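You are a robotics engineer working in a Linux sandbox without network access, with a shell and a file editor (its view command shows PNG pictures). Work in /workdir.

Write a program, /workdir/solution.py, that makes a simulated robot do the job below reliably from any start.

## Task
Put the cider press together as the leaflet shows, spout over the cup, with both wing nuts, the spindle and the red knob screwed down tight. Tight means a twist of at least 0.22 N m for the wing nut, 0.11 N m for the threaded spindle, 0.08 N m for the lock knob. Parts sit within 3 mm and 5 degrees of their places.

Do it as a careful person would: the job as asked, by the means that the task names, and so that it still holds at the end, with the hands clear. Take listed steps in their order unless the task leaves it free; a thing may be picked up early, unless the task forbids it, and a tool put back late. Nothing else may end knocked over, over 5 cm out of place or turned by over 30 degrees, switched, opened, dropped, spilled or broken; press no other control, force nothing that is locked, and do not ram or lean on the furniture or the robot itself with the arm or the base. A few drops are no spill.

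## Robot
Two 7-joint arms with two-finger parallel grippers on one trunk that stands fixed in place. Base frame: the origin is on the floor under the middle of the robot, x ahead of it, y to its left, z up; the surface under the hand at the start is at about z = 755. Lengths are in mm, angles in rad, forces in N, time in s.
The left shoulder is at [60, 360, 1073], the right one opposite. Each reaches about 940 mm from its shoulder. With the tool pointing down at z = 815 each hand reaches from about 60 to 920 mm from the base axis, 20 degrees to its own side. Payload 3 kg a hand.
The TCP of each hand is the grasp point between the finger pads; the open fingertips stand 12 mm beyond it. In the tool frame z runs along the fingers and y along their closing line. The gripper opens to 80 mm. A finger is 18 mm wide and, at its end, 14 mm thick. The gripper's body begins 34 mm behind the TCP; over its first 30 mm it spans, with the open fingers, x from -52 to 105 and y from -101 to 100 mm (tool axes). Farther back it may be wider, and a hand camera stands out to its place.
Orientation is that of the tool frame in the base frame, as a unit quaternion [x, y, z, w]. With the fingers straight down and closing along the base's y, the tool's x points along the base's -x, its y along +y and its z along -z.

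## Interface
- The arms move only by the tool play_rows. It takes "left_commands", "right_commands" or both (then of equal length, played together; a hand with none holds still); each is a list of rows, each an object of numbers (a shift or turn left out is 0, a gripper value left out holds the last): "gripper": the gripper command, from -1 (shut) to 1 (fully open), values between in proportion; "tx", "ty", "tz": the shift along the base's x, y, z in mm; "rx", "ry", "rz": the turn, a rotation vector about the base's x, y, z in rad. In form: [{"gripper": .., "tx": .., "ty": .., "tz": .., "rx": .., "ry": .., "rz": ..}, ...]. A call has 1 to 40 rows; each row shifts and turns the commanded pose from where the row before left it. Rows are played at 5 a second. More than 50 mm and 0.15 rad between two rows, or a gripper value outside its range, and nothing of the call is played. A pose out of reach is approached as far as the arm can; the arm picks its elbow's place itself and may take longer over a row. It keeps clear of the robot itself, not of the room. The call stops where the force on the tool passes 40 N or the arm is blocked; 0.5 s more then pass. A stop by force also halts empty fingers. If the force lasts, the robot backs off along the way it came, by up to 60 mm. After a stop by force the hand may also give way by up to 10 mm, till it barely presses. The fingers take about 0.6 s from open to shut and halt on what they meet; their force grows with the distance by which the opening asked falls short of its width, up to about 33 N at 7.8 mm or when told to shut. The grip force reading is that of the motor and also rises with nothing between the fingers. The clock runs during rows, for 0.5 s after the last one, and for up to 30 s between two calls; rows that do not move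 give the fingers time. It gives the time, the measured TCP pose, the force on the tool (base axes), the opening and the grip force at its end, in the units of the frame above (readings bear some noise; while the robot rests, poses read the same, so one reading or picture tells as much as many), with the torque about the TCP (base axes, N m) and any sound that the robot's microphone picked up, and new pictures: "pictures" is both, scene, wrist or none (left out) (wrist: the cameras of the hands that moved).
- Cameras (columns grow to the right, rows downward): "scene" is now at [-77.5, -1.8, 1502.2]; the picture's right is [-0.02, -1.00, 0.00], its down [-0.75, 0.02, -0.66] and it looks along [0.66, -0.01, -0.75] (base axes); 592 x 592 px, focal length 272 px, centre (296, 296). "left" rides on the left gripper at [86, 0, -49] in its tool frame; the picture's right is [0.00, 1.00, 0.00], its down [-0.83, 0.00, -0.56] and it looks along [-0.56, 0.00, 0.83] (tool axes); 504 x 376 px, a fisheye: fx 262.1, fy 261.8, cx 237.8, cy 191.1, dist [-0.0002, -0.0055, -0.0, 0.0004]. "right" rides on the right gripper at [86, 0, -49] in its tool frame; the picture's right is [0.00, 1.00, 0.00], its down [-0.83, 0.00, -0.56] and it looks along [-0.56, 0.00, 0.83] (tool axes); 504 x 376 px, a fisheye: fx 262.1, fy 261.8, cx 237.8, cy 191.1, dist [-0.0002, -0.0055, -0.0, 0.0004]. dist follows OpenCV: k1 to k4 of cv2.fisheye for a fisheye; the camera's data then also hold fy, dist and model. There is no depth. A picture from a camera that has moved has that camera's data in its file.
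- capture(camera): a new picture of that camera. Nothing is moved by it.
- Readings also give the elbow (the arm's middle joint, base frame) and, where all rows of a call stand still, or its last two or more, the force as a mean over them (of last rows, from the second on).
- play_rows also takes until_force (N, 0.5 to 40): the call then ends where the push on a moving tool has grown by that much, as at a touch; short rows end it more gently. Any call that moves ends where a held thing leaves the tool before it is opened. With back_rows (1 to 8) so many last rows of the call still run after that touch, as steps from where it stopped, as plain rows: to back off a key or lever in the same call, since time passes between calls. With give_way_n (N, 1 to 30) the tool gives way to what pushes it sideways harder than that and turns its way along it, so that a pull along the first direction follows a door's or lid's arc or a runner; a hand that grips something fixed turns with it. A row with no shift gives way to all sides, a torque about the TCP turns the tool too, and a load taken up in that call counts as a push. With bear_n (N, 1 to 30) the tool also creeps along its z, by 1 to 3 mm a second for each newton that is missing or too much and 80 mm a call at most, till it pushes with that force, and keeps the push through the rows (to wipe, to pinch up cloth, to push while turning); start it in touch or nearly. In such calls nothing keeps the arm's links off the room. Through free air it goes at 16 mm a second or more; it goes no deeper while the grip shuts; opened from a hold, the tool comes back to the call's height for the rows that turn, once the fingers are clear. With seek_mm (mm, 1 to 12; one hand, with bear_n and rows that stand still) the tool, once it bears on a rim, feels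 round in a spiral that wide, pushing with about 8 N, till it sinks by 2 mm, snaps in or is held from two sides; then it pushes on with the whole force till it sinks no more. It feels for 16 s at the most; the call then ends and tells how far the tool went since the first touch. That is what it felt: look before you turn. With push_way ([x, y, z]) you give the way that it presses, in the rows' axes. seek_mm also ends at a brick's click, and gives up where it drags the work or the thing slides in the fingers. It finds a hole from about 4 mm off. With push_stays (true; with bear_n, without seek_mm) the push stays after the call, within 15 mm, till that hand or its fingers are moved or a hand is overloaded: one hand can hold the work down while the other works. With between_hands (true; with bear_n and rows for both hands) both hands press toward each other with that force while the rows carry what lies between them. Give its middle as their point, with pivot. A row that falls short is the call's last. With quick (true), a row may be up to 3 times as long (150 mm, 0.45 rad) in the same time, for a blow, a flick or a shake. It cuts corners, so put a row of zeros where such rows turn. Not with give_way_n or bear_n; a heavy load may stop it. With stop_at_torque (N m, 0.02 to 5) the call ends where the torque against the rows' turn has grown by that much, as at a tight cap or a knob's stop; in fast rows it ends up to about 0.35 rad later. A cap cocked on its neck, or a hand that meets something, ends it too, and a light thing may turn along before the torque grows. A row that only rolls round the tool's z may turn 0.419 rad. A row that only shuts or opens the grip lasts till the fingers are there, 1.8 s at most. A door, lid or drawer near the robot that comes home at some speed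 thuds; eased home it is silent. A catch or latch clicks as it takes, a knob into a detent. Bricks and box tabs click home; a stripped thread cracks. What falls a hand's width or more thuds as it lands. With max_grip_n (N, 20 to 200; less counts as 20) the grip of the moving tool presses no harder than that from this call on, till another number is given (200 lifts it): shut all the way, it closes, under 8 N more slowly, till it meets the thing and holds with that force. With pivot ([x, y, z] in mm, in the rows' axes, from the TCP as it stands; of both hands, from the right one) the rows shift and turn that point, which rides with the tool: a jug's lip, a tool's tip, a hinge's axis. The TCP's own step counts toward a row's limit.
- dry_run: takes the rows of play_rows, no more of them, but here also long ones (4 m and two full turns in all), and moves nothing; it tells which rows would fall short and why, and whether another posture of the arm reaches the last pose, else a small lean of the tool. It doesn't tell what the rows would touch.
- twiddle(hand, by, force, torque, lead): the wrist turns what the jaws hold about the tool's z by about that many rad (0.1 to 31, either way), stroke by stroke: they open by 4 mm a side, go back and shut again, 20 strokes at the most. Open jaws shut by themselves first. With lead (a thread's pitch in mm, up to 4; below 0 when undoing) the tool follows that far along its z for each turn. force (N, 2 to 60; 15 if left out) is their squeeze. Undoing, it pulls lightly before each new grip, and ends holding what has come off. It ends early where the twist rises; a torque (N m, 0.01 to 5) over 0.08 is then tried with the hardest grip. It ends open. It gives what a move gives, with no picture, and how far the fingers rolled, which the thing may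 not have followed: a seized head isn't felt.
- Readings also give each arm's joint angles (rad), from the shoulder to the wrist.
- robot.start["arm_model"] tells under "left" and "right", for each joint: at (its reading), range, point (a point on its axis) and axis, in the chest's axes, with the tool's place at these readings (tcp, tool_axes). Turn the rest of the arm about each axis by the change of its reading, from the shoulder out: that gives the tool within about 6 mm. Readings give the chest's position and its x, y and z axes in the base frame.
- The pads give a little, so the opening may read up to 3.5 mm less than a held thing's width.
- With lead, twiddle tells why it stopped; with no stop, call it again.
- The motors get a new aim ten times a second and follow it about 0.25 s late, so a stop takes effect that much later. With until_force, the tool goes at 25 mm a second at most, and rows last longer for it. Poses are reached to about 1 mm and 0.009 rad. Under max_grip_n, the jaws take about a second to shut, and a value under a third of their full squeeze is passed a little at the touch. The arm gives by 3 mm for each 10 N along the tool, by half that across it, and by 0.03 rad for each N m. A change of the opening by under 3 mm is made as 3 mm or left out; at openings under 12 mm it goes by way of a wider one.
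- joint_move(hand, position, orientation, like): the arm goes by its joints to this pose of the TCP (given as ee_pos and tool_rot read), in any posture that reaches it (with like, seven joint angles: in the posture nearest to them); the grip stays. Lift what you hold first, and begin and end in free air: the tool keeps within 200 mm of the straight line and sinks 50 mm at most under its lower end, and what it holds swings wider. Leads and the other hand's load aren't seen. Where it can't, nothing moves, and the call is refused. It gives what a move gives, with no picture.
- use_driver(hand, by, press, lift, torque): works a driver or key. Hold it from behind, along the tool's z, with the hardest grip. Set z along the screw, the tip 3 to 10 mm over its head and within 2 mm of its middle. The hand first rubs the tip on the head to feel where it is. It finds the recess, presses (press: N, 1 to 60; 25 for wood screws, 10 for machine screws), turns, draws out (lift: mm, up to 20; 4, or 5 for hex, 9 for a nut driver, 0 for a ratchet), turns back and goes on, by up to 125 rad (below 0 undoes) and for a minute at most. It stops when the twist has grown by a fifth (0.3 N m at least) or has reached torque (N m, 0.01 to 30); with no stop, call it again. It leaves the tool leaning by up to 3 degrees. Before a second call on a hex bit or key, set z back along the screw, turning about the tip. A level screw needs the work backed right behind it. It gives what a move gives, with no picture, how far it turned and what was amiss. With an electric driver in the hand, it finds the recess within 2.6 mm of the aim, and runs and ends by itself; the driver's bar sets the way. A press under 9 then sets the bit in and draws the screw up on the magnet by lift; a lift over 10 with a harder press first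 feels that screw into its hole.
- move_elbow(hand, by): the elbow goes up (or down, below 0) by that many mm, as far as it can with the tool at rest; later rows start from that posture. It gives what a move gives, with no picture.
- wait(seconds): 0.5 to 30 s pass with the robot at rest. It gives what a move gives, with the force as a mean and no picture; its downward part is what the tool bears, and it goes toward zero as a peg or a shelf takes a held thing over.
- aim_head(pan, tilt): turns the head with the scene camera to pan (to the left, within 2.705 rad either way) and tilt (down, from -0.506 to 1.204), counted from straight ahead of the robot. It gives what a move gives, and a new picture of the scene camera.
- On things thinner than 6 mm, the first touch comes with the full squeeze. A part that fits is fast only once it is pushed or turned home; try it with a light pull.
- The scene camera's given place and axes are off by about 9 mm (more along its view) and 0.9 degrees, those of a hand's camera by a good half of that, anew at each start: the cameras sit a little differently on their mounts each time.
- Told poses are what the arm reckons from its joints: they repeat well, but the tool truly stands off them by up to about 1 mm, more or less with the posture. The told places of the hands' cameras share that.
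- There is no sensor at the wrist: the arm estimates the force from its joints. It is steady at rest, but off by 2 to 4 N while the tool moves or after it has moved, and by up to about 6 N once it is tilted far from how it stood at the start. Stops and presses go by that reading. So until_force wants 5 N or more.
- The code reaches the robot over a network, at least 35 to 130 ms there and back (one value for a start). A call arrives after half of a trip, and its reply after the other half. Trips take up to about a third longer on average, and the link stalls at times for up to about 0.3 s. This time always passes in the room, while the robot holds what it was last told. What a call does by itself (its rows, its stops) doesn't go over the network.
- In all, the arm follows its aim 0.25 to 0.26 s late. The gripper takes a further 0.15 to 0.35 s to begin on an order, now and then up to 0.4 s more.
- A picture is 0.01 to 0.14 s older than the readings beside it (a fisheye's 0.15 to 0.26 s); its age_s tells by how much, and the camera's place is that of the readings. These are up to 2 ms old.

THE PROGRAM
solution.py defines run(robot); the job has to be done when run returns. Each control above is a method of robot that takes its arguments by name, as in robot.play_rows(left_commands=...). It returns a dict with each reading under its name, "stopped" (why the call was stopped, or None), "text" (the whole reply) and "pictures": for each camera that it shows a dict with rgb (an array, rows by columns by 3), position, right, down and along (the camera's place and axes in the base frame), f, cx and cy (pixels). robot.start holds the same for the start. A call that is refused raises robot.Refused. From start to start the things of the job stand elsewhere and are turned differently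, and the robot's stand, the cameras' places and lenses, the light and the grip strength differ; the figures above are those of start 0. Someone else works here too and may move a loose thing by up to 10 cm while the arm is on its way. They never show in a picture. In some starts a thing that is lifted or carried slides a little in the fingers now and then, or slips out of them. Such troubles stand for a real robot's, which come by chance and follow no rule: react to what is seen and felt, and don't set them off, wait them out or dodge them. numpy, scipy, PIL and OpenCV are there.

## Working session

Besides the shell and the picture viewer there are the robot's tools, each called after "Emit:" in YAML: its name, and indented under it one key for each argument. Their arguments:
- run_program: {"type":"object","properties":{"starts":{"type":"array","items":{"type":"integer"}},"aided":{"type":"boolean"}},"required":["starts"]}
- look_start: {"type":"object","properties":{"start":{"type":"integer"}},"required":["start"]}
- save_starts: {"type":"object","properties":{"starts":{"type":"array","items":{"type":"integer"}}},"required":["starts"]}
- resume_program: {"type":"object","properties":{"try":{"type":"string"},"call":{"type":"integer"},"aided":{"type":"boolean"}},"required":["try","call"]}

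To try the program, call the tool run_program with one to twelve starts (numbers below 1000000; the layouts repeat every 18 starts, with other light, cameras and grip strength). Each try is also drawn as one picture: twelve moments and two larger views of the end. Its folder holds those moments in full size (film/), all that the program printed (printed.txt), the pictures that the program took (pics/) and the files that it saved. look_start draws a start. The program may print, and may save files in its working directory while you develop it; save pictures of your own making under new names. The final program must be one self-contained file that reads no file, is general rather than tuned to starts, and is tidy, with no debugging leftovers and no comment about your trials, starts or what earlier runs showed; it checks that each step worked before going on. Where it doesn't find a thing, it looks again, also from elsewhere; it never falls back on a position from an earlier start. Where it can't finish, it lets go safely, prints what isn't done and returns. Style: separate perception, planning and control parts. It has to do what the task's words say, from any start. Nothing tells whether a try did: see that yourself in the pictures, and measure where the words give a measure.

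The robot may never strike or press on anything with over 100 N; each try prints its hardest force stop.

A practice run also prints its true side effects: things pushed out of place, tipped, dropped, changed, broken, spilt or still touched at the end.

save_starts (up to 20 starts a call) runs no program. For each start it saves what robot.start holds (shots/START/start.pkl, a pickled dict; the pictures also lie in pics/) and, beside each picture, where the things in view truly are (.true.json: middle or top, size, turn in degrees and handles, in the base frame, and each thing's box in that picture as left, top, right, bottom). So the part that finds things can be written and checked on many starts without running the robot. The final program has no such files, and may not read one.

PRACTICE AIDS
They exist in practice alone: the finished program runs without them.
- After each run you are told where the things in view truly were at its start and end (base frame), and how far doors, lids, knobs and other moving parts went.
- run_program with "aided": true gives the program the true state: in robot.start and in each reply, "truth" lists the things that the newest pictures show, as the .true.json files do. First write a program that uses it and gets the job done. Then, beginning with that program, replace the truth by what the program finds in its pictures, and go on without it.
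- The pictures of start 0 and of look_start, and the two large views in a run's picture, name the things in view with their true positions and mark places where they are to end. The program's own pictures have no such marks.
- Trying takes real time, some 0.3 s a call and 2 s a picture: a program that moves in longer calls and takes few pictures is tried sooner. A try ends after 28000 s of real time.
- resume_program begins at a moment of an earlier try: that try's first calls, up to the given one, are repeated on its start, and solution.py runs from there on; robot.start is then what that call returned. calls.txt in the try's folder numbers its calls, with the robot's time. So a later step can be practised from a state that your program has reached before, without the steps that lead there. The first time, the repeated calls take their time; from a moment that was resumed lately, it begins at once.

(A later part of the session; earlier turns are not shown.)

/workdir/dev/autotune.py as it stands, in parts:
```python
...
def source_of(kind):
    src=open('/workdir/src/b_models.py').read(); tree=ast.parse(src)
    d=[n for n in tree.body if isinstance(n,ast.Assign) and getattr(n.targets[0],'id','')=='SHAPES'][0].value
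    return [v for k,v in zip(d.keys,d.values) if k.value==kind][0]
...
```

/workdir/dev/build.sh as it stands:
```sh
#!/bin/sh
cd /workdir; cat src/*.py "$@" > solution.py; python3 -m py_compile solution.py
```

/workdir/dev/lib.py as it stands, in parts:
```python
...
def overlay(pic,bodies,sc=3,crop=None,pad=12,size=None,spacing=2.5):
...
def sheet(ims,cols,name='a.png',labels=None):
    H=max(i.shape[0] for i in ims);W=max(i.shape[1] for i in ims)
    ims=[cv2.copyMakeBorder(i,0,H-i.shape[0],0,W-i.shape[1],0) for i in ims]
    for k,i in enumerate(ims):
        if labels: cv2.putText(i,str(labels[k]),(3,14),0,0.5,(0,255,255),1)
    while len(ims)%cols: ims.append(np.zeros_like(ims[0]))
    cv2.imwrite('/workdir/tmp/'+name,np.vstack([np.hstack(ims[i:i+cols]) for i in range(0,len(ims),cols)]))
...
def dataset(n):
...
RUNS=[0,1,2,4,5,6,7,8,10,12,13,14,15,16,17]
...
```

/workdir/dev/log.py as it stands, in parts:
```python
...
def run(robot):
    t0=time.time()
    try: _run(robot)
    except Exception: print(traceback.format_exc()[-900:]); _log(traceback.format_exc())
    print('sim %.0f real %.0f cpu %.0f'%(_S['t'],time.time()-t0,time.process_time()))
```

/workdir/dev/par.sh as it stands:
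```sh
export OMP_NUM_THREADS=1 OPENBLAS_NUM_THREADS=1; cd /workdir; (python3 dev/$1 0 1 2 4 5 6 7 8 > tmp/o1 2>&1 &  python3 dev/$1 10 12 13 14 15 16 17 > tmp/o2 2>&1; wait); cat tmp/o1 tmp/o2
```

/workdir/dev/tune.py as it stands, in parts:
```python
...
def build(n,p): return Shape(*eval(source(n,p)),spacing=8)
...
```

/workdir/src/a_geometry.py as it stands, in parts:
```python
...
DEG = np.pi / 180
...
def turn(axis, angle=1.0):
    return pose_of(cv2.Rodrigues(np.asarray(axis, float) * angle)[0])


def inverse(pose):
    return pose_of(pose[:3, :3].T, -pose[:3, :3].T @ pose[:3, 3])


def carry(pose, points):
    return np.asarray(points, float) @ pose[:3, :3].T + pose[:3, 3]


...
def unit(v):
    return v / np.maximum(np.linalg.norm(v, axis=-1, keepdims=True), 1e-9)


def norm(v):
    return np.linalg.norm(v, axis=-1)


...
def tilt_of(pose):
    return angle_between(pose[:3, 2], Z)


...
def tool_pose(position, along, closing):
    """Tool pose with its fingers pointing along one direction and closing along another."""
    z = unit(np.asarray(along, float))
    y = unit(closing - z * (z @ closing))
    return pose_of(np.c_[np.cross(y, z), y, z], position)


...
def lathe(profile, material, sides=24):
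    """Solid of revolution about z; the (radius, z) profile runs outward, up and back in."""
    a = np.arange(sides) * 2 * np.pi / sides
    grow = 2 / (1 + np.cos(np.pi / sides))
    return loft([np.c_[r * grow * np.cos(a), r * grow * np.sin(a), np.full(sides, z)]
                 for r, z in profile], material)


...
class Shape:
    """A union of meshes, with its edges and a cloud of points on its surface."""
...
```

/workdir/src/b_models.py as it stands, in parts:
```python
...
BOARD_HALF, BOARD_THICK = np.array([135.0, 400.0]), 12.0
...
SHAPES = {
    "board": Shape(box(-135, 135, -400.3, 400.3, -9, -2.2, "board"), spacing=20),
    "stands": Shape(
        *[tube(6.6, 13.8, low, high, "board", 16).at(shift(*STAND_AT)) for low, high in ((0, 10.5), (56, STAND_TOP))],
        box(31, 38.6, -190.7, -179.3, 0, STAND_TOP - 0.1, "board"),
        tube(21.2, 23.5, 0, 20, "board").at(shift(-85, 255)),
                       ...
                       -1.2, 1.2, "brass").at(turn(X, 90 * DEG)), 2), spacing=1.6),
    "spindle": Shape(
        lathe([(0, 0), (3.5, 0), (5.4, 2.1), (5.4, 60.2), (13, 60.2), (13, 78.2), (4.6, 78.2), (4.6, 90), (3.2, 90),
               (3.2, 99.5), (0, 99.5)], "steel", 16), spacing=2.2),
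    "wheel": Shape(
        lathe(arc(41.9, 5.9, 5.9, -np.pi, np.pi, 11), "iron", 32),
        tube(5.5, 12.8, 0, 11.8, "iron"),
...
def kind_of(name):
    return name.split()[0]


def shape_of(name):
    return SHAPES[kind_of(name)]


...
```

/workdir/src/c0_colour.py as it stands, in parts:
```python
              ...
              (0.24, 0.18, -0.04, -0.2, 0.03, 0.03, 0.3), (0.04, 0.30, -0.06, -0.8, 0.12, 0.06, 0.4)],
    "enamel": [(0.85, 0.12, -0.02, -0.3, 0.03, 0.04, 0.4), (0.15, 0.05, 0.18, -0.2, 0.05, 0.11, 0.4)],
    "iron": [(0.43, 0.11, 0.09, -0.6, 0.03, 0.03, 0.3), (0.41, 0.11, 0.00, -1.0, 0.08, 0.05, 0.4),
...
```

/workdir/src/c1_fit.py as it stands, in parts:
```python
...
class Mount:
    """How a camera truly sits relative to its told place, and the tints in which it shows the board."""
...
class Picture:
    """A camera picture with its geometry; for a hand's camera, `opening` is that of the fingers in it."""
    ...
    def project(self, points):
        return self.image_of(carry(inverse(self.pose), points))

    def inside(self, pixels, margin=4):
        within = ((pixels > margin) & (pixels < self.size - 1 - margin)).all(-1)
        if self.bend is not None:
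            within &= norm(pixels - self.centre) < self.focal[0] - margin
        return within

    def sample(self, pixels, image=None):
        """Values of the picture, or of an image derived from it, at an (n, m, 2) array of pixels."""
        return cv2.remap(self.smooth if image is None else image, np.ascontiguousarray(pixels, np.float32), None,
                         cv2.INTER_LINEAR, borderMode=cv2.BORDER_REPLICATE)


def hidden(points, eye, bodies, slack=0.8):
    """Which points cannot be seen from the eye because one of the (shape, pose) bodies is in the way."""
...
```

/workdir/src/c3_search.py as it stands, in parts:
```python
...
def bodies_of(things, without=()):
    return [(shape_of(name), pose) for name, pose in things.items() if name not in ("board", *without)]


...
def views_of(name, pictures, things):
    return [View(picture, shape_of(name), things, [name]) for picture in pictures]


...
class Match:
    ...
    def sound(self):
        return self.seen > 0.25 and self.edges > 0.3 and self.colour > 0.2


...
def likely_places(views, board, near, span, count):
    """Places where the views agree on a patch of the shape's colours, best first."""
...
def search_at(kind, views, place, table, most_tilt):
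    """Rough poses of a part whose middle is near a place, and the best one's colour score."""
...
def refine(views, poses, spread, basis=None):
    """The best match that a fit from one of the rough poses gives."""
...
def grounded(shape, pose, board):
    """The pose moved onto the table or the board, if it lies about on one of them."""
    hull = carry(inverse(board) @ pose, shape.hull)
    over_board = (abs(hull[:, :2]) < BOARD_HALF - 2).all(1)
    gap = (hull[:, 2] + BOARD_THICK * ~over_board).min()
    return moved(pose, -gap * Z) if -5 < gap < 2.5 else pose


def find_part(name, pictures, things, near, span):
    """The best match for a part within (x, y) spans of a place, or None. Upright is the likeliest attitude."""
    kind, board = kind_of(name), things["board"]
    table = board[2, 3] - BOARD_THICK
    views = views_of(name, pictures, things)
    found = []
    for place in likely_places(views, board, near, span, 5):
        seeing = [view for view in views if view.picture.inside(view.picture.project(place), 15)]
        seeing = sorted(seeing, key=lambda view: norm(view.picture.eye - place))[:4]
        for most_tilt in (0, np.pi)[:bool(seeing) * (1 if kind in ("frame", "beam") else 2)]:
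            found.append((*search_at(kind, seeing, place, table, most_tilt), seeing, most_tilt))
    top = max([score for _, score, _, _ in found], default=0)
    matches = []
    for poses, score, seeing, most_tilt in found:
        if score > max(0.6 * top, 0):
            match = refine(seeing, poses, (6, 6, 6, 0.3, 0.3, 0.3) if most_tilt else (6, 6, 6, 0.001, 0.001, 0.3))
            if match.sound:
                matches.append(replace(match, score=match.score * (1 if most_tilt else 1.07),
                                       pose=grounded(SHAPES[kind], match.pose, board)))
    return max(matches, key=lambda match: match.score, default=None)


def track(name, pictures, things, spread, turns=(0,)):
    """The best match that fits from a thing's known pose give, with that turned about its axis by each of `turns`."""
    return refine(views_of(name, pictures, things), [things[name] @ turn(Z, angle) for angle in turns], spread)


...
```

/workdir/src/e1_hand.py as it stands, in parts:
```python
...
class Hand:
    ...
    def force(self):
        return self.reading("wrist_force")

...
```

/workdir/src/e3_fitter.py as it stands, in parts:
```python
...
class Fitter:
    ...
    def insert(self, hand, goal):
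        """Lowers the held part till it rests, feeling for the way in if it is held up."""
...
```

```bash
cd /workdir && cat > dev/t12.py <<'E'
import sys; sys.path.insert(0,'/workdir/dev')
from lib import *
ims=[];lab=[]
for n,name in [(5,'spindle'),(14,'spindle'),(7,'spindle'),(8,'spindle'),(13,'spindle'),(2,'knob')]:
    M,P,tr=dataset(n); known,mm=pickle.load(open(f'/workdir/tmp/close{n}.pkl','rb'))
    for s in M: M[s].error,M[s].white=mm[s]
    for p in [p for p in P if name in p.tag][:2]:
        ims.append(overlay(p,[(shape_of(name),known[name])],crop=0,size=330,spacing=4)); lab.append(f'{n} {name}')
sheet(ims,4,labels=lab)
E
python3 dev/t12.py
```

```text
(no output)
```

View /workdir/tmp/a.png

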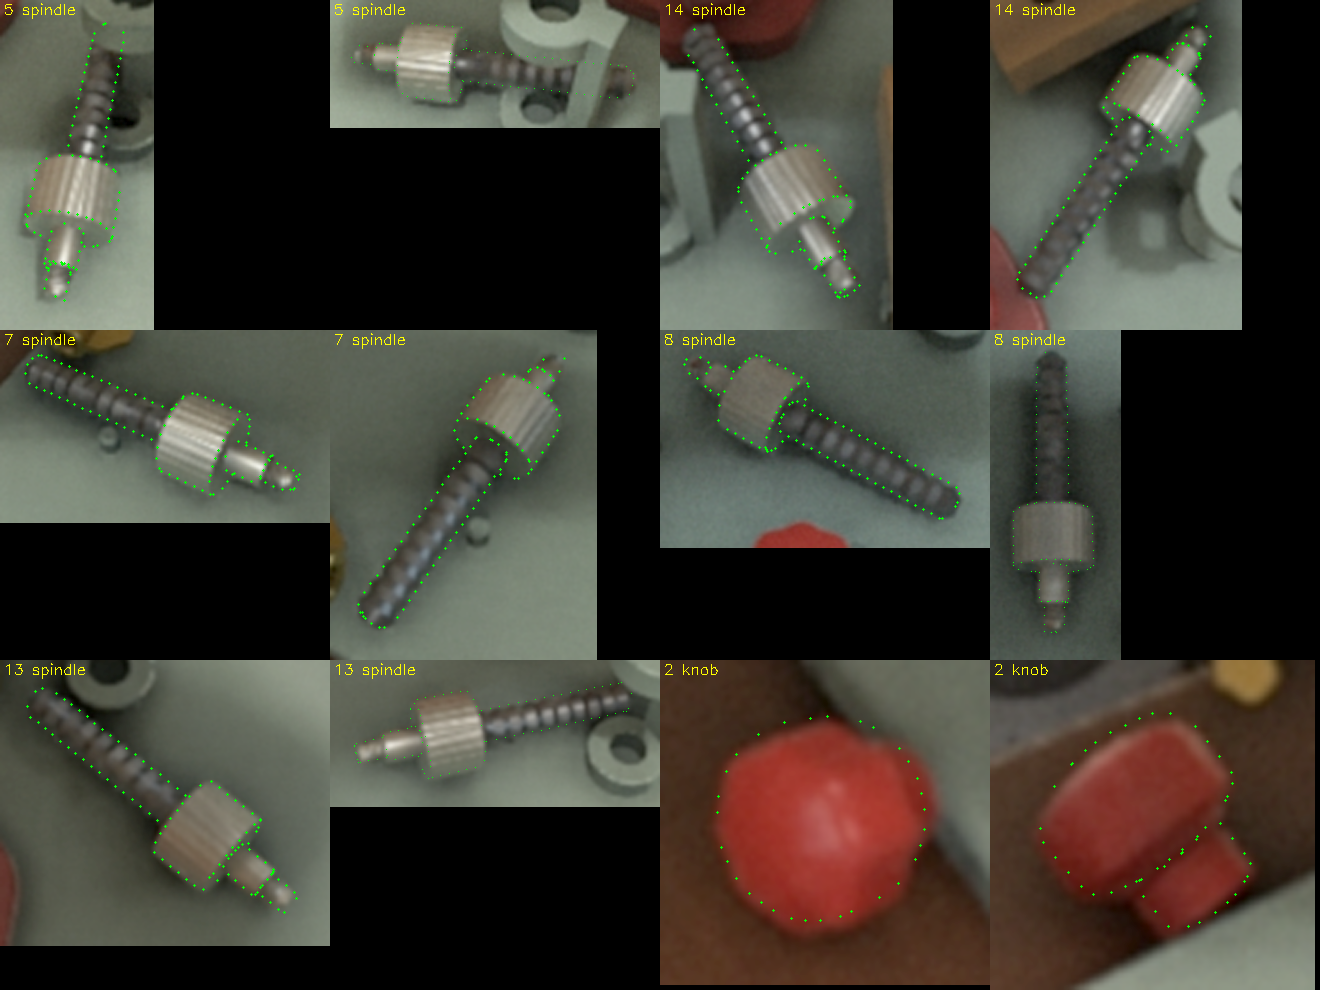

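```bash
cd /workdir && cat > dev/t13.py <<'E'
import sys; sys.path.insert(0,'/workdir/dev')
from lib import *
S={'thread':[],'collar':[]}; sh=SHAPES['spindle']
for n in RUNS[1:]:
    M,P,tr=dataset(n); known,mm=pickle.load(open(f'/workdir/tmp/close{n}.pkl','rb'))
    for s in M: M[s].error,M[s].white=mm[s]
    pose=known['spindle']
    for p in P:
        if norm(p.eye-pose[:3,3])>(420 if p.tag=='survey' else 260): continue
        pts=carry(pose,sh.points); nr=sh.normals[sh.point_faces]@pose[:3,:3].T; uv=p.project(pts)
        ok=p.inside(uv)&((nr*unit(p.eye-pts)).sum(1)>np.random.uniform(.3,1,len(pts)))
        if not ok.any(): continue
        ok[ok]=~hidden(pts[ok]+.2*nr[ok],p.eye,bodies_of(known)+p.blockers)
        if not ok.any(): continue
        v=p.sample(uv[ok][None],p.tints)[0]-p.mount.white; z=sh.points[ok,2]
        S['thread'].append(v[z<59]); S['collar'].append(v[z>61])
def em(v,k):
    rng=np.random.default_rng(1); mu=v[rng.choice(len(v),k)]; sd=np.tile(v.std(0),(k,1)); w=np.ones(k)/k
    for _ in range(80):
        r=w*np.exp(-.5*(((v[:,None]-mu)/sd)**2).sum(-1))/sd.prod(1)+1e-12; r/=r.sum(1,keepdims=True); w=r.mean(0); mu=r.T@v/r.sum(0)[:,None]
        sd=np.sqrt(np.einsum('nk,nkd->kd',r,(v[:,None]-mu)**2)/r.sum(0)[:,None]+np.array([.015,.015,.15])**2)
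    return np.c_[w,mu,sd]
for k,v in S.items(): v=np.concatenate(v); print(k,len(v)); print(em(v,3))
E
python3 dev/t13.py
```

```text
thread 10251
[[ 0.45  0.09  0.09 -0.34  0.03  0.03  0.29]
 [ 0.52  0.11  0.02 -0.72  0.06  0.04  0.25]
 [ 0.03  0.29 -0.05 -1.14  0.11  0.08  0.3 ]]
collar 8215
[[ 0.54  0.16 -0.04 -0.2   0.06  0.03  0.25]
 [ 0.02  0.32 -0.11 -0.77  0.11  0.06  0.3 ]
 [ 0.44  0.11  0.05  0.28  0.03  0.03  0.29]]
```

```bash
cd /workdir && python3 - <<'E'
p='src/c0_colour.py'; s=open(p).read()
s=s.replace('''    "enamel":''','''    "thread": [(0.52, 0.11, 0.02, -0.7, 0.06, 0.04, 0.3), (0.45, 0.09, 0.09, -0.3, 0.03, 0.03, 0.3),
               (0.03, 0.29, -0.05, -1.1, 0.11, 0.08, 0.3)],
    "nickel": [(0.54, 0.16, -0.04, -0.2, 0.06, 0.03, 0.3), (0.44, 0.11, 0.05, 0.3, 0.03, 0.03, 0.3),
               (0.02, 0.32, -0.11, -0.8, 0.11, 0.06, 0.3)],
    "enamel":''')
open(p,'w').write(s)
p='src/b_models.py'; s=open(p).read()
a=s.index('    "spindle": Shape('); b=s.index('    "wheel": Shape(')
s=s[:a]+'''    "spindle": Shape(
        lathe([(0, 0), (3.5, 0), (5.3, 2.1), (5.3, 60.5), (0, 60.5)], "thread", 16),
        lathe([(0, 60.2), (13, 60.2), (13, 78.2), (4.6, 78.2), (4.6, 90), (3.2, 90), (3.2, 99.5), (0, 99.5)],
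              "nickel", 16), spacing=2.2),
'''+s[b:]
open(p,'w').write(s)
p='src/c3_search.py'; s=open(p).read()
s=s.replace("return self.seen > 0.25 and self.edges > 0.3 and self.colour > 0.2","return self.seen > 0.25 and self.edges > (0.23 if self.colour > 1.2 else 0.3) and self.colour > 0.2")
s=s.replace("if -5 < gap < 2.5 else pose","if -5 < gap < 1.2 else pose")
a=s.index('def find_part'); b=s.index('def track(name')
s=s[:a]+'''def resting_tilt(shape, pose):
    """The tilt at which a part that is let go in this pose comes to rest on level ground."""
    hull = (shape.hull - shape.points.mean(0)) @ pose[:3, :3].T
    outward = unit(pose[:3, 2] * (1, 1, 0) + 1e-6 * X)
    changes = np.arange(-tilt_of(pose), np.pi - tilt_of(pose), 1 * DEG)
    heights = (np.outer(np.sin(changes), hull @ outward) - np.outer(np.cos(changes), hull[:, 2])).max(1)
    k = abs(changes).argmin()
    while heights[max(k - 1, 0):k + 2].min() < heights[k]:
        k = max(k - 1, 0) + heights[max(k - 1, 0):k + 2].argmin()
    return tilt_of(pose) + changes[k]


def settle(views, match):
    """The match, or one with the tilt at which the part would rest, if that is about as good."""
    shape, pose = views[0].shape, match.pose
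    outward, tilt = unit(pose[:3, 2] * (1, 1, 0) + 1e-6 * X), resting_tilt(shape, pose)
    basis = tool_pose(carry(pose, shape.middle), Z, np.cross(Z, outward))
    rested = basis @ turn(Y, tilt - tilt_of(pose)) @ inverse(basis) @ pose
    rival = refine(views, [rested], (4, 4, 4, 0.2 if np.sin(tilt) > 0.1 else 0.001, 0.001, 0.2), basis)
    return rival if rival.sound and rival.score > 0.94 * match.score else match


def find_part(name, pictures, things, near, span):
    """The best match for a part within (x, y) spans of a place, or None."""
    kind, shape, board = kind_of(name), shape_of(name), things["board"]
    views = views_of(name, pictures, things)
    places = []
    for place in likely_places(views, board, near, span, 5):
        seeing = [view for view in views if view.picture.inside(view.picture.project(place), 15)]
        places += [(place, sorted(seeing, key=lambda view: norm(view.picture.eye - place))[:4])] if seeing else []
    best = None
    for most_tilt, spread in ((0, 0.001), (np.pi, 0.3)):
        found = [(*search_at(kind, seeing, place, board[2, 3] - BOARD_THICK, most_tilt), seeing)
                 for place, seeing in places]
        for poses, score, seeing in found:
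            if score > max(0.6 * max(score for _, score, _ in found), 0):
                match = refine(seeing, poses, (6, 6, 6, spread, spread, 0.3))
                match = settle(seeing, match) if most_tilt and match.sound else match
                if match.sound and (best is None or match.score > best.score + 0.03 * most_tilt):
                    best = match
        if best and best.edges > 0.45 and shape.radius > 45 and kind != "spindle":
            break
    return best and replace(best, pose=grounded(shape, best.pose, board))


'''+s[b:]
open(p,'w').write(s)
E
sh dev/build.sh dev/log.py && sh dev/par.sh t11.py | cut -c1-250
```

```text
0  8s
1 spindle(2) 1.6/0.42 [-0.6  0.8  1.5] 83+0 8s
2  8s
4 spindle(2) 1.4/0.49 [ 2.2 -1.   0.6] 83+0 8s
5 spindle(2) 1.3/0.38 [-0.5 -0.5  0.1] 94+0 7s
6  7s
7 spindle(2) 1.3/0.35 [0.6 0.7 0.8] 83-0 7s
8 strainer(2) 1.6/0.57 [-2.   0.3 -0.1] 39-4|nut 1(2) 1.8/0.65 [0.  2.  0.2] 90-0|spindle(2) 1.7/0.44 [-0.1  3.6  0.9] 83-0 8s
10  8s
12 spindle(2) 1.5/0.38 [-0.4 -0.   1.6] 83+0 8s
13 spindle(2) 1.6/0.37 [-1.8 -0.5  1.3] 83-0 8s
14 spindle(2) 1.6/0.43 [0.1 0.3 1.4] 93-0 7s
15 spindle(2) 1.5/0.41 [-1.4 -1.9  0. ] 89+1 7s
16  7s
17 spindle(2) 1.6/0.44 [0.9 0.9 1.7] 83+0 7s
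```

Emit:
run_program:
  starts: [11,15,5]
  aided: true

```text
start 11: the program ran to its end; ended at 553 s after 375 calls; force stops 0; side effects: none; picture: runs/024_start11/film.png
truly, at the start (base frame, mm): enamel juice cup middle [530.0, 145.0, 787.0], turned -90.0 degrees; cup strainer middle [456.0, 232.0, 768.0], turned 171.0 degrees; spouted pan middle [662.0, 190.0, 786.0], turned -90.0 degrees; slatted cage middle [699.0, 358.0, 804.0], turned 153.0 degrees; pressing disc middle [473.0, 368.0, 785.0], turned 31.0 degrees; cross beam middle [720.0, -290.0, 790.0], turned -90.0 degrees; hand wheel middle [620.0, -335.0, 785.0], turned -90.0 degrees; wing nut middle [453.0, -199.0, 763.0], turned -133.0 degrees; wing nut middle [438.0, -262.0, 763.0], turned 154.0 degrees; threaded spindle middle [580.0, -187.0, 778.0], turned 101.0 degrees; lock knob middle [484.0, -143.0, 782.0], turned -1.0 degrees; press frame middle [618.0, -20.0, 877.0], turned -90.0 degrees; cider making board middle [615.0, -20.0, 793.0], turned -90.0 degrees
truly, at the end (base frame, mm): enamel juice cup middle [562.0, -20.0, 799.0], turned -80.0 degrees; cup strainer middle [561.0, -20.0, 815.0], turned 135.0 degrees; spouted pan middle [636.0, -21.0, 842.0], turned -90.0 degrees; slatted cage middle [648.0, -21.0, 877.0], turned 59.0 degrees; pressing disc middle [647.0, -22.0, 911.0], turned -66.0 degrees; cross beam middle [650.0, -20.0, 972.0], turned -90.0 degrees; hand wheel middle [620.0, -335.0, 785.0], turned -90.0 degrees; wing nut middle [453.0, -199.0, 763.0], turned -133.0 degrees; wing nut middle [515.0, 97.0, 775.0], turned -159.0 degrees; threaded spindle middle [580.0, -187.0, 778.0], turned 101.0 degrees; lock knob middle [484.0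, -143.0, 782.0], turned -1.0 degrees
Setback: the disc does not go in.
Setback: the press is not where it was.
Setback: the press is not where it was.
Setback: the press is not where it was.
Setback: the press is not where it was.
Setback: the press is not where it was.
Setback: the press is not where it was.
Setback: the press is not where it was.
Setback: the press is not where it was.
Not done: nut 1, nut 2, spindle, wheel, knob.
sim 553 real 1060 cpu 72

start 15: the program ran to its end; ended at 592 s after 349 calls; force stops 0; side effects: none; picture: runs/024_start15/film.png
truly, at the start (base frame, mm): enamel juice cup middle [580.0, 145.0, 787.0], turned -90.0 degrees; cup strainer middle [506.0, 272.0, 769.0], turned 80.0 degrees; spouted pan middle [712.0, 190.0, 786.0], turned -90.0 degrees; slatted cage middle [720.0, 315.0, 804.0], turned -90.0 degrees; pressing disc middle [551.0, 368.0, 786.0], turned -91.0 degrees; cross beam middle [770.0, -290.0, 790.0], turned -90.0 degrees; hand wheel middle [670.0, -335.0, 785.0], turned -90.0 degrees; wing nut middle [534.0, -68.0, 775.0], turned 2.0 degrees; wing nut middle [509.0, -365.0, 763.0], turned -88.0 degrees; threaded spindle middle [645.0, -175.0, 780.0], turned 34.0 degrees; lock knob middle [500.0, -294.0, 770.0], turned 37.0 degrees; press frame middle [668.0, -20.0, 877.0], turned -90.0 degrees; cider making board middle [665.0, -20.0, 793.0], turned -90.0 degrees
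truly, at the end (base frame, mm): enamel juice cup middle [610.0, -20.0, 799.0], turned -58.0 degrees; cup strainer middle [609.0, -20.0, 815.0], turned -81.0 degrees; spouted pan middle [686.0, -19.0, 842.0], turned -90.0 degrees; slatted cage middle [699.0, -19.0, 877.0], turned -158.0 degrees; pressing disc middle [562.0, 123.0, 786.0], turned -113.0 degrees; cross beam middle [770.0, -290.0, 790.0], turned -90.0 degrees; hand wheel middle [670.0, -335.0, 785.0], turned -90.0 degrees; wing nut middle [536.0, -68.0, 775.0], turned 2.0 degrees; wing nut middle [509.0, -365.0, 763.0], turned -88.0 degrees; threaded spindle middle [657.0, -185.0, 778.0], turned -37.0 degrees; lock knob middle [500.0, -294.0, 770.0], turned 37.0 degrees
Setback: a move was stopped: stopped (left hand): the held thing left the tool; the commanded pose is now the measured one.
Setback: the disc does not go in.
Setback: the disc does not go in.
Setback: the disc does not go in.
Setback: the disc does not go in.
Setback: the press is not where it was.
Setback: the press is not where it was.
Setback: the press is not where it was.
Not done: disc, beam, nut 1, nut 2, spindle, wheel, knob.
sim 592 real 1234 cpu 72

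start 5: the program ran to its end; ended at 701 s after 429 calls; force stops 0; side effects: none; picture: runs/024_start5/film.png
truly, at the start (base frame, mm): enamel juice cup middle [654.0, 198.0, 787.0], turned -78.0 degrees; cup strainer middle [680.0, 285.0, 783.0], turned -90.0 degrees; spouted pan middle [812.0, 240.0, 786.0], turned -90.0 degrees; slatted cage middle [866.0, 376.0, 804.0], turned -69.0 degrees; pressing disc middle [685.0, 419.0, 786.0], turned 88.0 degrees; cross beam middle [870.0, -240.0, 790.0], turned -90.0 degrees; hand wheel middle [770.0, -285.0, 785.0], turned -90.0 degrees; wing nut middle [649.0, -134.0, 775.0], turned -101.0 degrees; wing nut middle [581.0, -233.0, 763.0], turned -100.0 degrees; threaded spindle middle [765.0, -153.0, 782.0], turned -162.0 degrees; lock knob middle [670.0, -260.0, 782.0], turned -90.0 degrees; press frame middle [768.0, 30.0, 877.0], turned -90.0 degrees; cider making board middle [765.0, 30.0, 793.0], turned -90.0 degrees
truly, at the end (base frame, mm): enamel juice cup middle [674.0, 48.0, 799.0], turned -77.0 degrees; cup strainer middle [674.0, 47.0, 815.0], turned -32.0 degrees; spouted pan middle [749.0, 46.0, 842.0], turned -92.0 degrees; slatted cage middle [761.0, 46.0, 877.0], turned -38.0 degrees; pressing disc middle [805.0, 298.0, 794.0], turned 81.0 degrees; cross beam middle [870.0, -240.0, 790.0], turned -90.0 degrees; hand wheel middle [770.0, -285.0, 785.0], turned -90.0 degrees; wing nut middle [649.0, -131.0, 775.0], turned -100.0 degrees; wing nut middle [581.0, -233.0, 763.0], turned -100.0 degrees; threaded spindle middle [764.0, -149.0, 782.0], turned 118.0 degrees; lock knob middle [670.0, -260.0, 782.0], turned -90.0 degrees
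Setback: the disc has moved.
Setback: the disc is not in its place.
Setback: the disc is not to be found.
Setback: the disc does not go in.
Setback: the disc does not go in.
Setback: the disc does not go in.
Setback: the press is not where it was.
Setback: the press is not where it was.
Not done: disc, beam, nut 1, nut 2, spindle, wheel, knob.
sim 701 real 1402 cpu 84
```

```bash
cd /workdir
sed -n '/== seat cup/,/== fetch strainer/p' runs/024_start11/log.txt | cut -c1-170; grep -E "==|misfit|SETB" runs/024_start11/log.txt | grep -v "== aim\|== misfit" | cut -c1-70 | head -50 | paste - - | column -t -s$'\t'
```

```text
  91.8 == seat cup (call 45)
  93.7   #46 join l -> [559.2 -21.  835. ] F[ 0.  -0.8  0.6] Tz-0.09 o48.8 q7=0.67
  93.7 == aim cup (call 46)
  94.7 [16] held cup p[13] [559.4 -19.3 824.3] y14.8 t0.2 c0.9 e0.81 s0.6 err[ 0.4  0.7 -0.7] tilt1 0.1s
  94.7 [17] press frame p[13] [618.3 -18.9 877. ] y0.0 t0.4 c1.1 e0.48 s0.1 err[0.3 1.1 0. ] tilt0 0.1s
  94.7    aim [  2.6   0.3 -26. ] [ 0.1  0.4 -0. ] held [ 0.1  0.4 30.6] [   0.6   -0.6 -100. ]
  96.0   #49 play l [  2.6   0.3 -14. ] -> [561.8 -20.1 821.6] F[-0.3 -1.7  0.2] Tz-0.09 o48.8 q7=0.66
  96.0 == aim cup (call 49)
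  97.0 [18] held cup p[14] [561.5 -19.  810.8] y15.0 t0.6 c0.9 e0.75 s0.6 err[ 0.5  1.  -1.2] tilt2 0.1s
  97.0 [19] press frame p[14] [618.7 -19.  876.7] y0.2 t0.2 c1.5 e0.48 s0.1 err[ 0.7  1.  -0.3] tilt0 0.1s
  97.0    aim [  0.9  -0.2 -12.9] [ 0.2 -0.4 -0. ] held [ 0.2  0.3 30.5] [   0.6   -0.5 -100. ]
  98.1   #52 play l [ 0.9 -0.2 -4.9] -> [562.8 -20.  816.4] F[ 0.3 -0.3 -1.1] Tz-0.15 o48.8 q7=0.67
  98.1 == aim cup (call 52)
  99.1 [20] held cup p[15] [562.6 -19.  805.4] y15.1 t0.1 c0.9 e0.81 s0.6 err[ 0.6  1.  -0.6] tilt1 0.1s
  99.1 [21] press frame p[15] [618.3 -19.  877.3] y0.2 t0.3 c1.5 e0.45 s0.1 err[0.3 1.  0.3] tilt0 0.1s
  99.1    aim [-0.5 -0.2 -6.8] [ 0.2  0.2 -0. ] held [ 0.2  0.4 30.5] [   0.7   -0.5 -100. ]
  99.1 == insert cup (call 54)
 100.6   #55 play l [  0.    0.  -11.8] until_force -> [562.5 -20.1 809.2] F[ 0.6 -1.8  1.8] Tz-0.15 o48.8 q7=0.67 stopped in row 1 (left hand): the force on the tool cha
 101.8   #56 play l -> [562.5 -20.1 809.2] F[ 0.6 -1.9  1.6] Tz-0.16 o65.1 q7=0.67 left_mean force: [0.63, -1.75, 1.83] right_mean force: [-1.06, -1.0, 0.62]
 103.0   #57 play l [ 0.3  0.3 55. ] -> [563.  -20.5 864. ] F[-1.3 -0.6 -0.7] Tz-0.27 o65.1 q7=0.67
 104.0 == misfit cup (call 59)
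 104.0 [22] press frame p[16] [616.9 -19.  876.9] y-0.0 t0.3 c1.2 e0.58 s0.4 err[-1.1  1.  -0.1] tilt0 0.1s
 104.0 [23] track cup p[16] [561.9 -19.2 798.4] y13.7 t0.6 c1.5 e0.81 s0.7 err[-0.1  0.8 -0.6] tilt0 0.0s
 104.0    misfit 1.0 mm 0.4 deg
 104.0 == fetch strainer (call 59)bash: column: command not found
```

```bash
cd /workdir && cat > dev/lg.sh <<'E'
#!/bin/sh
# lg.sh run from to [maxlines]: compact log excerpt between two times
awk -v a=$2 -v b=$3 '$1>=a && $1<=b' /workdir/runs/$1/log.txt | grep -v "== aim\|== misfit\|== insert" | sed -e 's/left_mean force.*//; s/right_mean force.*//; s/stopped in row [0-9]* ([a-z]* hand): the force on the tool cha.*/TOUCH/; s/  */ /g; s/\[ /[/g; s/ \]/]/g; s/ [0-9.]*s$//; s/ q7=[-0-9.]*//' | cut -c1-${5:-190} | head -${4:-80}
E
cat > dev/ov.sh <<'E'
#!/bin/sh
# ov.sh run: one line overview
grep -E "== (fetch|seat|screw|lay_down|draw_frame|recover)|   misfit|SETB|GRASP" /workdir/runs/$1/log.txt | sed -e 's/(call \([0-9]*\))/#\1/; s/== //; s/  */ /g; s/\.[0-9] / /; s/.*misfit/m/; s/.*GRASP [a-z]*\( [12]\)\?/G/; s/ out\[\[0.0, 0.0, [0-9.]*\]\]//; s/ [0-9.]*s$//; s/ seat=True//; s/ deg//; s/ mm//' | tr '\n' '|'; echo
E
sh dev/ov.sh 024_start11; sh dev/lg.sh 024_start11 268 345
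```

```text
 43 draw_frame #26| 43 fetch cup #26|G left cost3.3 [0 1 0] w50.0 o65.0| 91 seat cup #45|m 1.0 0.4| 104 fetch strainer #59|G left cost3.2 [0 1 0] w55.4 o70.4| 127 seat strainer #77|m 1.6 0.5| 142 fetch pan #92|G left cost4.5 [ 0 1 -153] w3.9 o22.5| 164 seat pan #111|m 1.0 0.5| 181 fetch cage #130|G left cost3.2 [0 1 0] w8.5 o26.5| 205 seat cage #149|m 0.5 0.6| 218 fetch disc #161|G left cost6.1 [20 0 0] w25.7 o40.6| 246 seat disc #180| 293 SETBACK the disc does not go in| 293 recover #192| 295 seat disc #194|m 2.0 0.8|m 2.6 0.6| 357 fetch beam #221|G right cost3.4 [-10 1 0] w35.8 o50.8| 381 seat beam #240|m 1.6 0.6| 403 fetch nut 1 #255|G right cost8.0 [-100 1 0] w41.0 o51.5| 436 seat nut 1 #275| 449 SETBACK the press is not where it was| 449 recover #288| 450 seat nut 1 #289| 454 SETBACK the press is not where it was| 454 recover #295| 454 seat nut 1 #295| 456 SETBACK the press is not where it was| 456 recover #298| 456 lay_down nut 1 #298| 466 fetch nut 1 #304|G left cost4.4 [90 0 0] w40.0 o51.5| 491 seat nut 1 #324| 497 SETBACK the press is not where it was| 497 recover #328| 497 seat nut 1 #328| 499 SETBACK the press is not where it was| 499 recover #331| 499 seat nut 1 #331| 501 SETBACK the press is not where it was| 501 recover #334| 501 lay_down nut 1 #334| 511 fetch nut 1 #340|G left cost4.1 [90 0 0] w40.0 o51.5| 532 seat nut 1 #360| 538 SETBACK the press is not where it was| 538 recover #365| 538 seat nut 1 #365| 540 SETBACK the press is not where it was| 540 recover #368| 540 lay_down nut 1 #368|
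 273.9 #189 play l bear_n seek_mm -> [648.5 -21.8 924.9] F[0.5 0.2 6.1] Tz0.06 o25.2 
 274.9 #190 play l [0. 0. -8.3] until_force -> [648.2 -22.1 924.8] F[0.8 -0.1 1.9] Tz0.06 o25.2 TOUCH
 292.1 #191 play l bear_n seek_mm -> [652.3 -22.7 924.2] F[-2.7 4.7 9.3] Tz-0.06 o25.2 
 293.1 #192 play l [0. 0. -7.6] until_force -> [652.2 -22.9 924.3] F[-3.1 0.5 4.6] Tz-0.05 o25.2 TOUCH
 293.1 SETBACK the disc does not go in
 293.1 == recover (call 192)
 294.0 #193 play l [0. 0. 22.] -> [651.4 -24.8 945.8] F[0.5 0.8 -1.2] Tz-0.1 o25.2
 295.0 #194 play l [0. 0. 22.] -> [651.4 -24.2 967.2] F[-2.2 -1.5 -1.2] Tz-0.08 o25.2
 295.0 == seat disc (call 194)
 296.0 #195 join l -> [648. -21.3 969.2] F[0. -1.5 -2.7] Tz0.06 o25.2
 297.0 [76] held disc p[51] [649.2 -18.6 956.7] y-104.2 t0.6 c1.0 e0.66 s0.7 err[0.2 0.4 0.7] tilt1
 297.0 [77] press frame p[51] [616.2 -20.5 879.9] y0.2 t0.5 c1.4 e0.52 s0.2 err[-1.8 -0.5 2.9] tilt0
 297.0 [78] track cage p[51] [651.2 -20.1 877.9] y-88.7 t0.5 c1.2 e0.66 s0.1 err[0.2 0.9 0.9] tilt0
 297.0 aim [1.2 -1.1 -46.9] [0. -0.7 -0.] held [-8.8 0.1 29.7] [34.2 0.3 -94.]
 298.4 #198 play l [1.2 -1.1 -12.9] R [0. -0.7 -0.] -> [649.7 -22.5 956.] F[-1.2 -0.5 -1.5] Tz0.15 o25.2
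 299.4 [79] held disc p[52] [650.6 -19.5 943.6] y-103.8 t0.2 c0.9 e0.66 s0.7 err[0.6 0.5 0.6] tilt1
 299.4 [80] press frame p[52] [616.4 -20.5 880.] y-0.6 t0.5 c1.4 e0.51 s0.2 err[-1.6 -0.5 3.] tilt0
 299.4 [81] track cage p[52] [651.4 -20.2 877.7] y-89.5 t0.4 c1.1 e0.65 s0.1 err[0.4 0.8 0.7] tilt0
 299.4 aim [0.5 -0.6 -34.] [0.1 0.3 0.] held [-8.6 0.1 29.6] [34.6 0.3 -93.8]
 300.5 #201 play l [0.5 -0.6 -4.] -> [649.8 -23.5 952.7] F[-1.5 0.1 0.1] Tz0.16 o25.2
 301.6 [82] held disc p[53] [650.8 -20.4 940.1] y-103.8 t0.2 c0.9 e0.66 s0.7 err[0.8 0.6 0.1] tilt1
 301.6 [83] press frame p[53] [616.6 -20.5 879.7] y-0.9 t0.7 c1.3 e0.50 s0.2 err[-1.4 -0.5 2.7] tilt0
 301.6 [84] track cage p[53] [651.1 -20.2 877.3] y-89.8 t0.7 c0.9 e0.63 s0.1 err[0.1 0.8 0.3] tilt0
 301.6 aim [0.8 -0. -31.] [0.2 0.5 0.] held [-8.6 0.1 29.6] [34.7 0.4 -93.8]
 302.7 #204 play l [0.8 -0. -3.] R [0.2 0.5 0.] -> [650.9 -23.1 949.7] F[0.6 -0.1 -0.7] Tz0.17 o25.2
 303.7 [85] held disc p[54] [651.9 -19.9 937.] y-103.7 t1.5 c0.8 e0.66 s0.7 err[0.9 1.1 1.] tilt1
 303.7 [86] press frame p[54] [616.7 -20.4 879.5] y-0.9 t0.6 c1.2 e0.52 s0.2 err[-1.3 -0.4 2.5] tilt0
 303.7 [87] track cage p[54] [651.6 -20. 877.1] y-89.8 t0.6 c0.9 e0.63 s0.1 err[0.6 1. 0.1] tilt0
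 303.7 aim [-0.5 -0.6 -28.1] [1.3 -0.6 -0.] held [-8.6 0. 29.1] [36.6 0.9 -93.1]
 304.9 #207 play l [-0.5 -0.6 -1.6] R [1.3 -0.6 -0.] -> [650.5 -23.6 948.6] F[-0.9 -1.4 -0.2] Tz0.06 o25.2
 306.8 #208 play l [0. 0. -32.4] until_force -> [651.1 -22.8 924.2] F[0.5 -1.7 -0.4] Tz0.07 o25.2 TOUCH
 323.9 #209 play l bear_n seek_mm -> [651.9 -19.4 923.8] F[-9.3 1. 8.7] Tz-0.14 o25.2 
 325.0 #210 play l [0. 0. -7.6] until_force -> [652.3 -19.9 923.9] F[-3.7 -1. 0.9] Tz-0.31 o25.2 TOUCH
 341.9 #211 play l bear_n seek_mm -> [646.9 -23.3 923.3] F[-1.4 -0.7 8.2] Tz-0.11 o25.2 
 343.5 #212 play l -> [647.1 -23.3 923.3] F[-1. -1.9 0.7] Tz-0.15 o40.0 
 344.8 #213 play l [-1.8 -20.7 50.9] -> [644.3 -44.8 970.3] F[-1.4 -1.5 -1.3] Tz-0.12 o40.0
```

```bash
cd /workdir && cat >> dev/lib.py <<'E'
def seen(run): return pickle.load(open(f'/workdir/runs/{run}/seen.pkl','rb'))
def seen_pics(run,e):
    P=[]
    for n,(err,white) in zip(e['pics'],e['mounts']):
        s=pickle.load(open(f'/workdir/runs/{run}/snap_{n:03d}.pkl','rb')); m=Mount(); m.error,m.white=err,white
        p=Picture(s['pic'],m,s['opening']); p.truth=s['truth']; p.n=n; P.append(p)
    return P
def held_in(S,k):
    "the held body seen in the same picture as entry k"
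    for e in S[max(k-3,0):k+1]:
        if e['label']=='held' and e['pics']==S[k]['pics']: return [(shape_of(e['name']),e['pose'])]
    return []
def entry_bodies(S,k):
    e=S[k]; T=e['things']
    if e['pose'] is None: return []
    if e['label']=='press': d=e['pose']@inverse(T['frame']); return [(shape_of(n),d@T[n]) for n in e['members']]+held_in(S,k)
    return [(shape_of(e['name']),e['pose'])]
E
cat > dev/v.py <<'E'
import sys; sys.path.insert(0,'/workdir/dev')
from lib import *
# v.py size run:k[c] ...   (c = crop)
size=int(sys.argv[1]); ims=[];lab=[]
for a in sys.argv[2:]:
    if ':' in a: run,a=a.split(':'); run=glob.glob(f'/workdir/runs/{run.replace("/","_start")}')[0].split('/')[-1]; S=seen(run)
    k=int(a.rstrip('c')); B=entry_bodies(S,k)
    for p in seen_pics(run,S[k])[-2:]:
        ims.append(overlay(p,B,crop=len(B)-1 if a.endswith('c') and B else None,size=size,spacing=4,pad=30)); lab.append(f"{run[4:]} {k} {S[k]['name']}")
sheet(ims,max(1,1400//size),labels=lab)
E
grep -E "press|held nut" runs/024_start11/log.txt | awk '$1>436 && $1<500' | cut -c1-140 | head -12; python3 dev/v.py 690 024/11:21 22 $(grep -E "\] press" runs/024_start11/log.txt | awk '$1>436 && $1<450' | sed 's/.*\[\([0-9]*\)\] press.*/\1/' | sed -n '1p;$p')
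```

```text
 436.3 [108] held nut 1 p[70] [ 439.3 -261.5  850.3] y154.2 t89.9 c0.6 e0.62 s1.0 err[1.3 0.5 1.3] tilt90 0.1s
 442.5 [109] held nut 1 p[71] [ 647.1 -121.8 1023. ] y178.5 t2.5 c0.7 e0.66 s1.0 err[ 1.1 -1.8  1. ] tilt0 0.2s
 442.5 [110] press frame p[71] [614.5 -22.7 878.3] y-0.3 t0.1 c1.0 e0.55 s0.1 err[-3.5 -2.7  1.3] tilt0 0.1s
 444.8 [111] held nut 1 p[72] [ 649.5 -122.3 1010.3] y178.3 t0.3 c0.7 e0.59 s1.0 err[ 0.5 -1.3  0.3] tilt3 0.2s
 444.8 [112] press frame p[72] [615.8 -25.  878.3] y-0.3 t0.1 c0.9 e0.50 s0.1 err[-2.2 -5.   1.3] tilt0 0.1s
 446.9 [113] held nut 1 p[73] [ 649.4 -123.3 1008.2] y178.7 t0.3 c0.7 e0.60 s1.0 err[ 0.4 -1.3  0.2] tilt3 0.2s
 446.9 [114] press frame p[73] [617.3 -25.9 874.1] y-0.8 t0.5 c1.2 e0.41 s0.1 err[-0.7 -5.9 -2.9] tilt0 0.1s
 449.0 [115] held nut 1 p[74] [ 647.1 -121.2 1007.1] y178.3 t0.8 c0.7 e0.57 s1.0 err[ 1.1 -2.2  0.1] tilt3 0.2s
 449.0 [116] press frame p[74] [620.4 -22.8 862.6] y-2.7 t0.2 c0.4 e0.20 s0.1 err[  2.4  -2.8 -14.4] tilt0 0.1s
 449.0 SETBACK the press is not where it was
 452.2 [117] held nut 1 p[75] [ 647.3 -121.8 1027.5] y178.9 t0.3 c0.7 e0.67 s1.0 err[ 0.3 -1.8  0.5] tilt3 0.2s
 452.2 [118] press frame p[75] [621.3 -23.9 862.9] y-0.9 t0.2 c0.3 e0.28 s0.1 err[  3.3  -3.9 -14.1] tilt0 0.1s
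```

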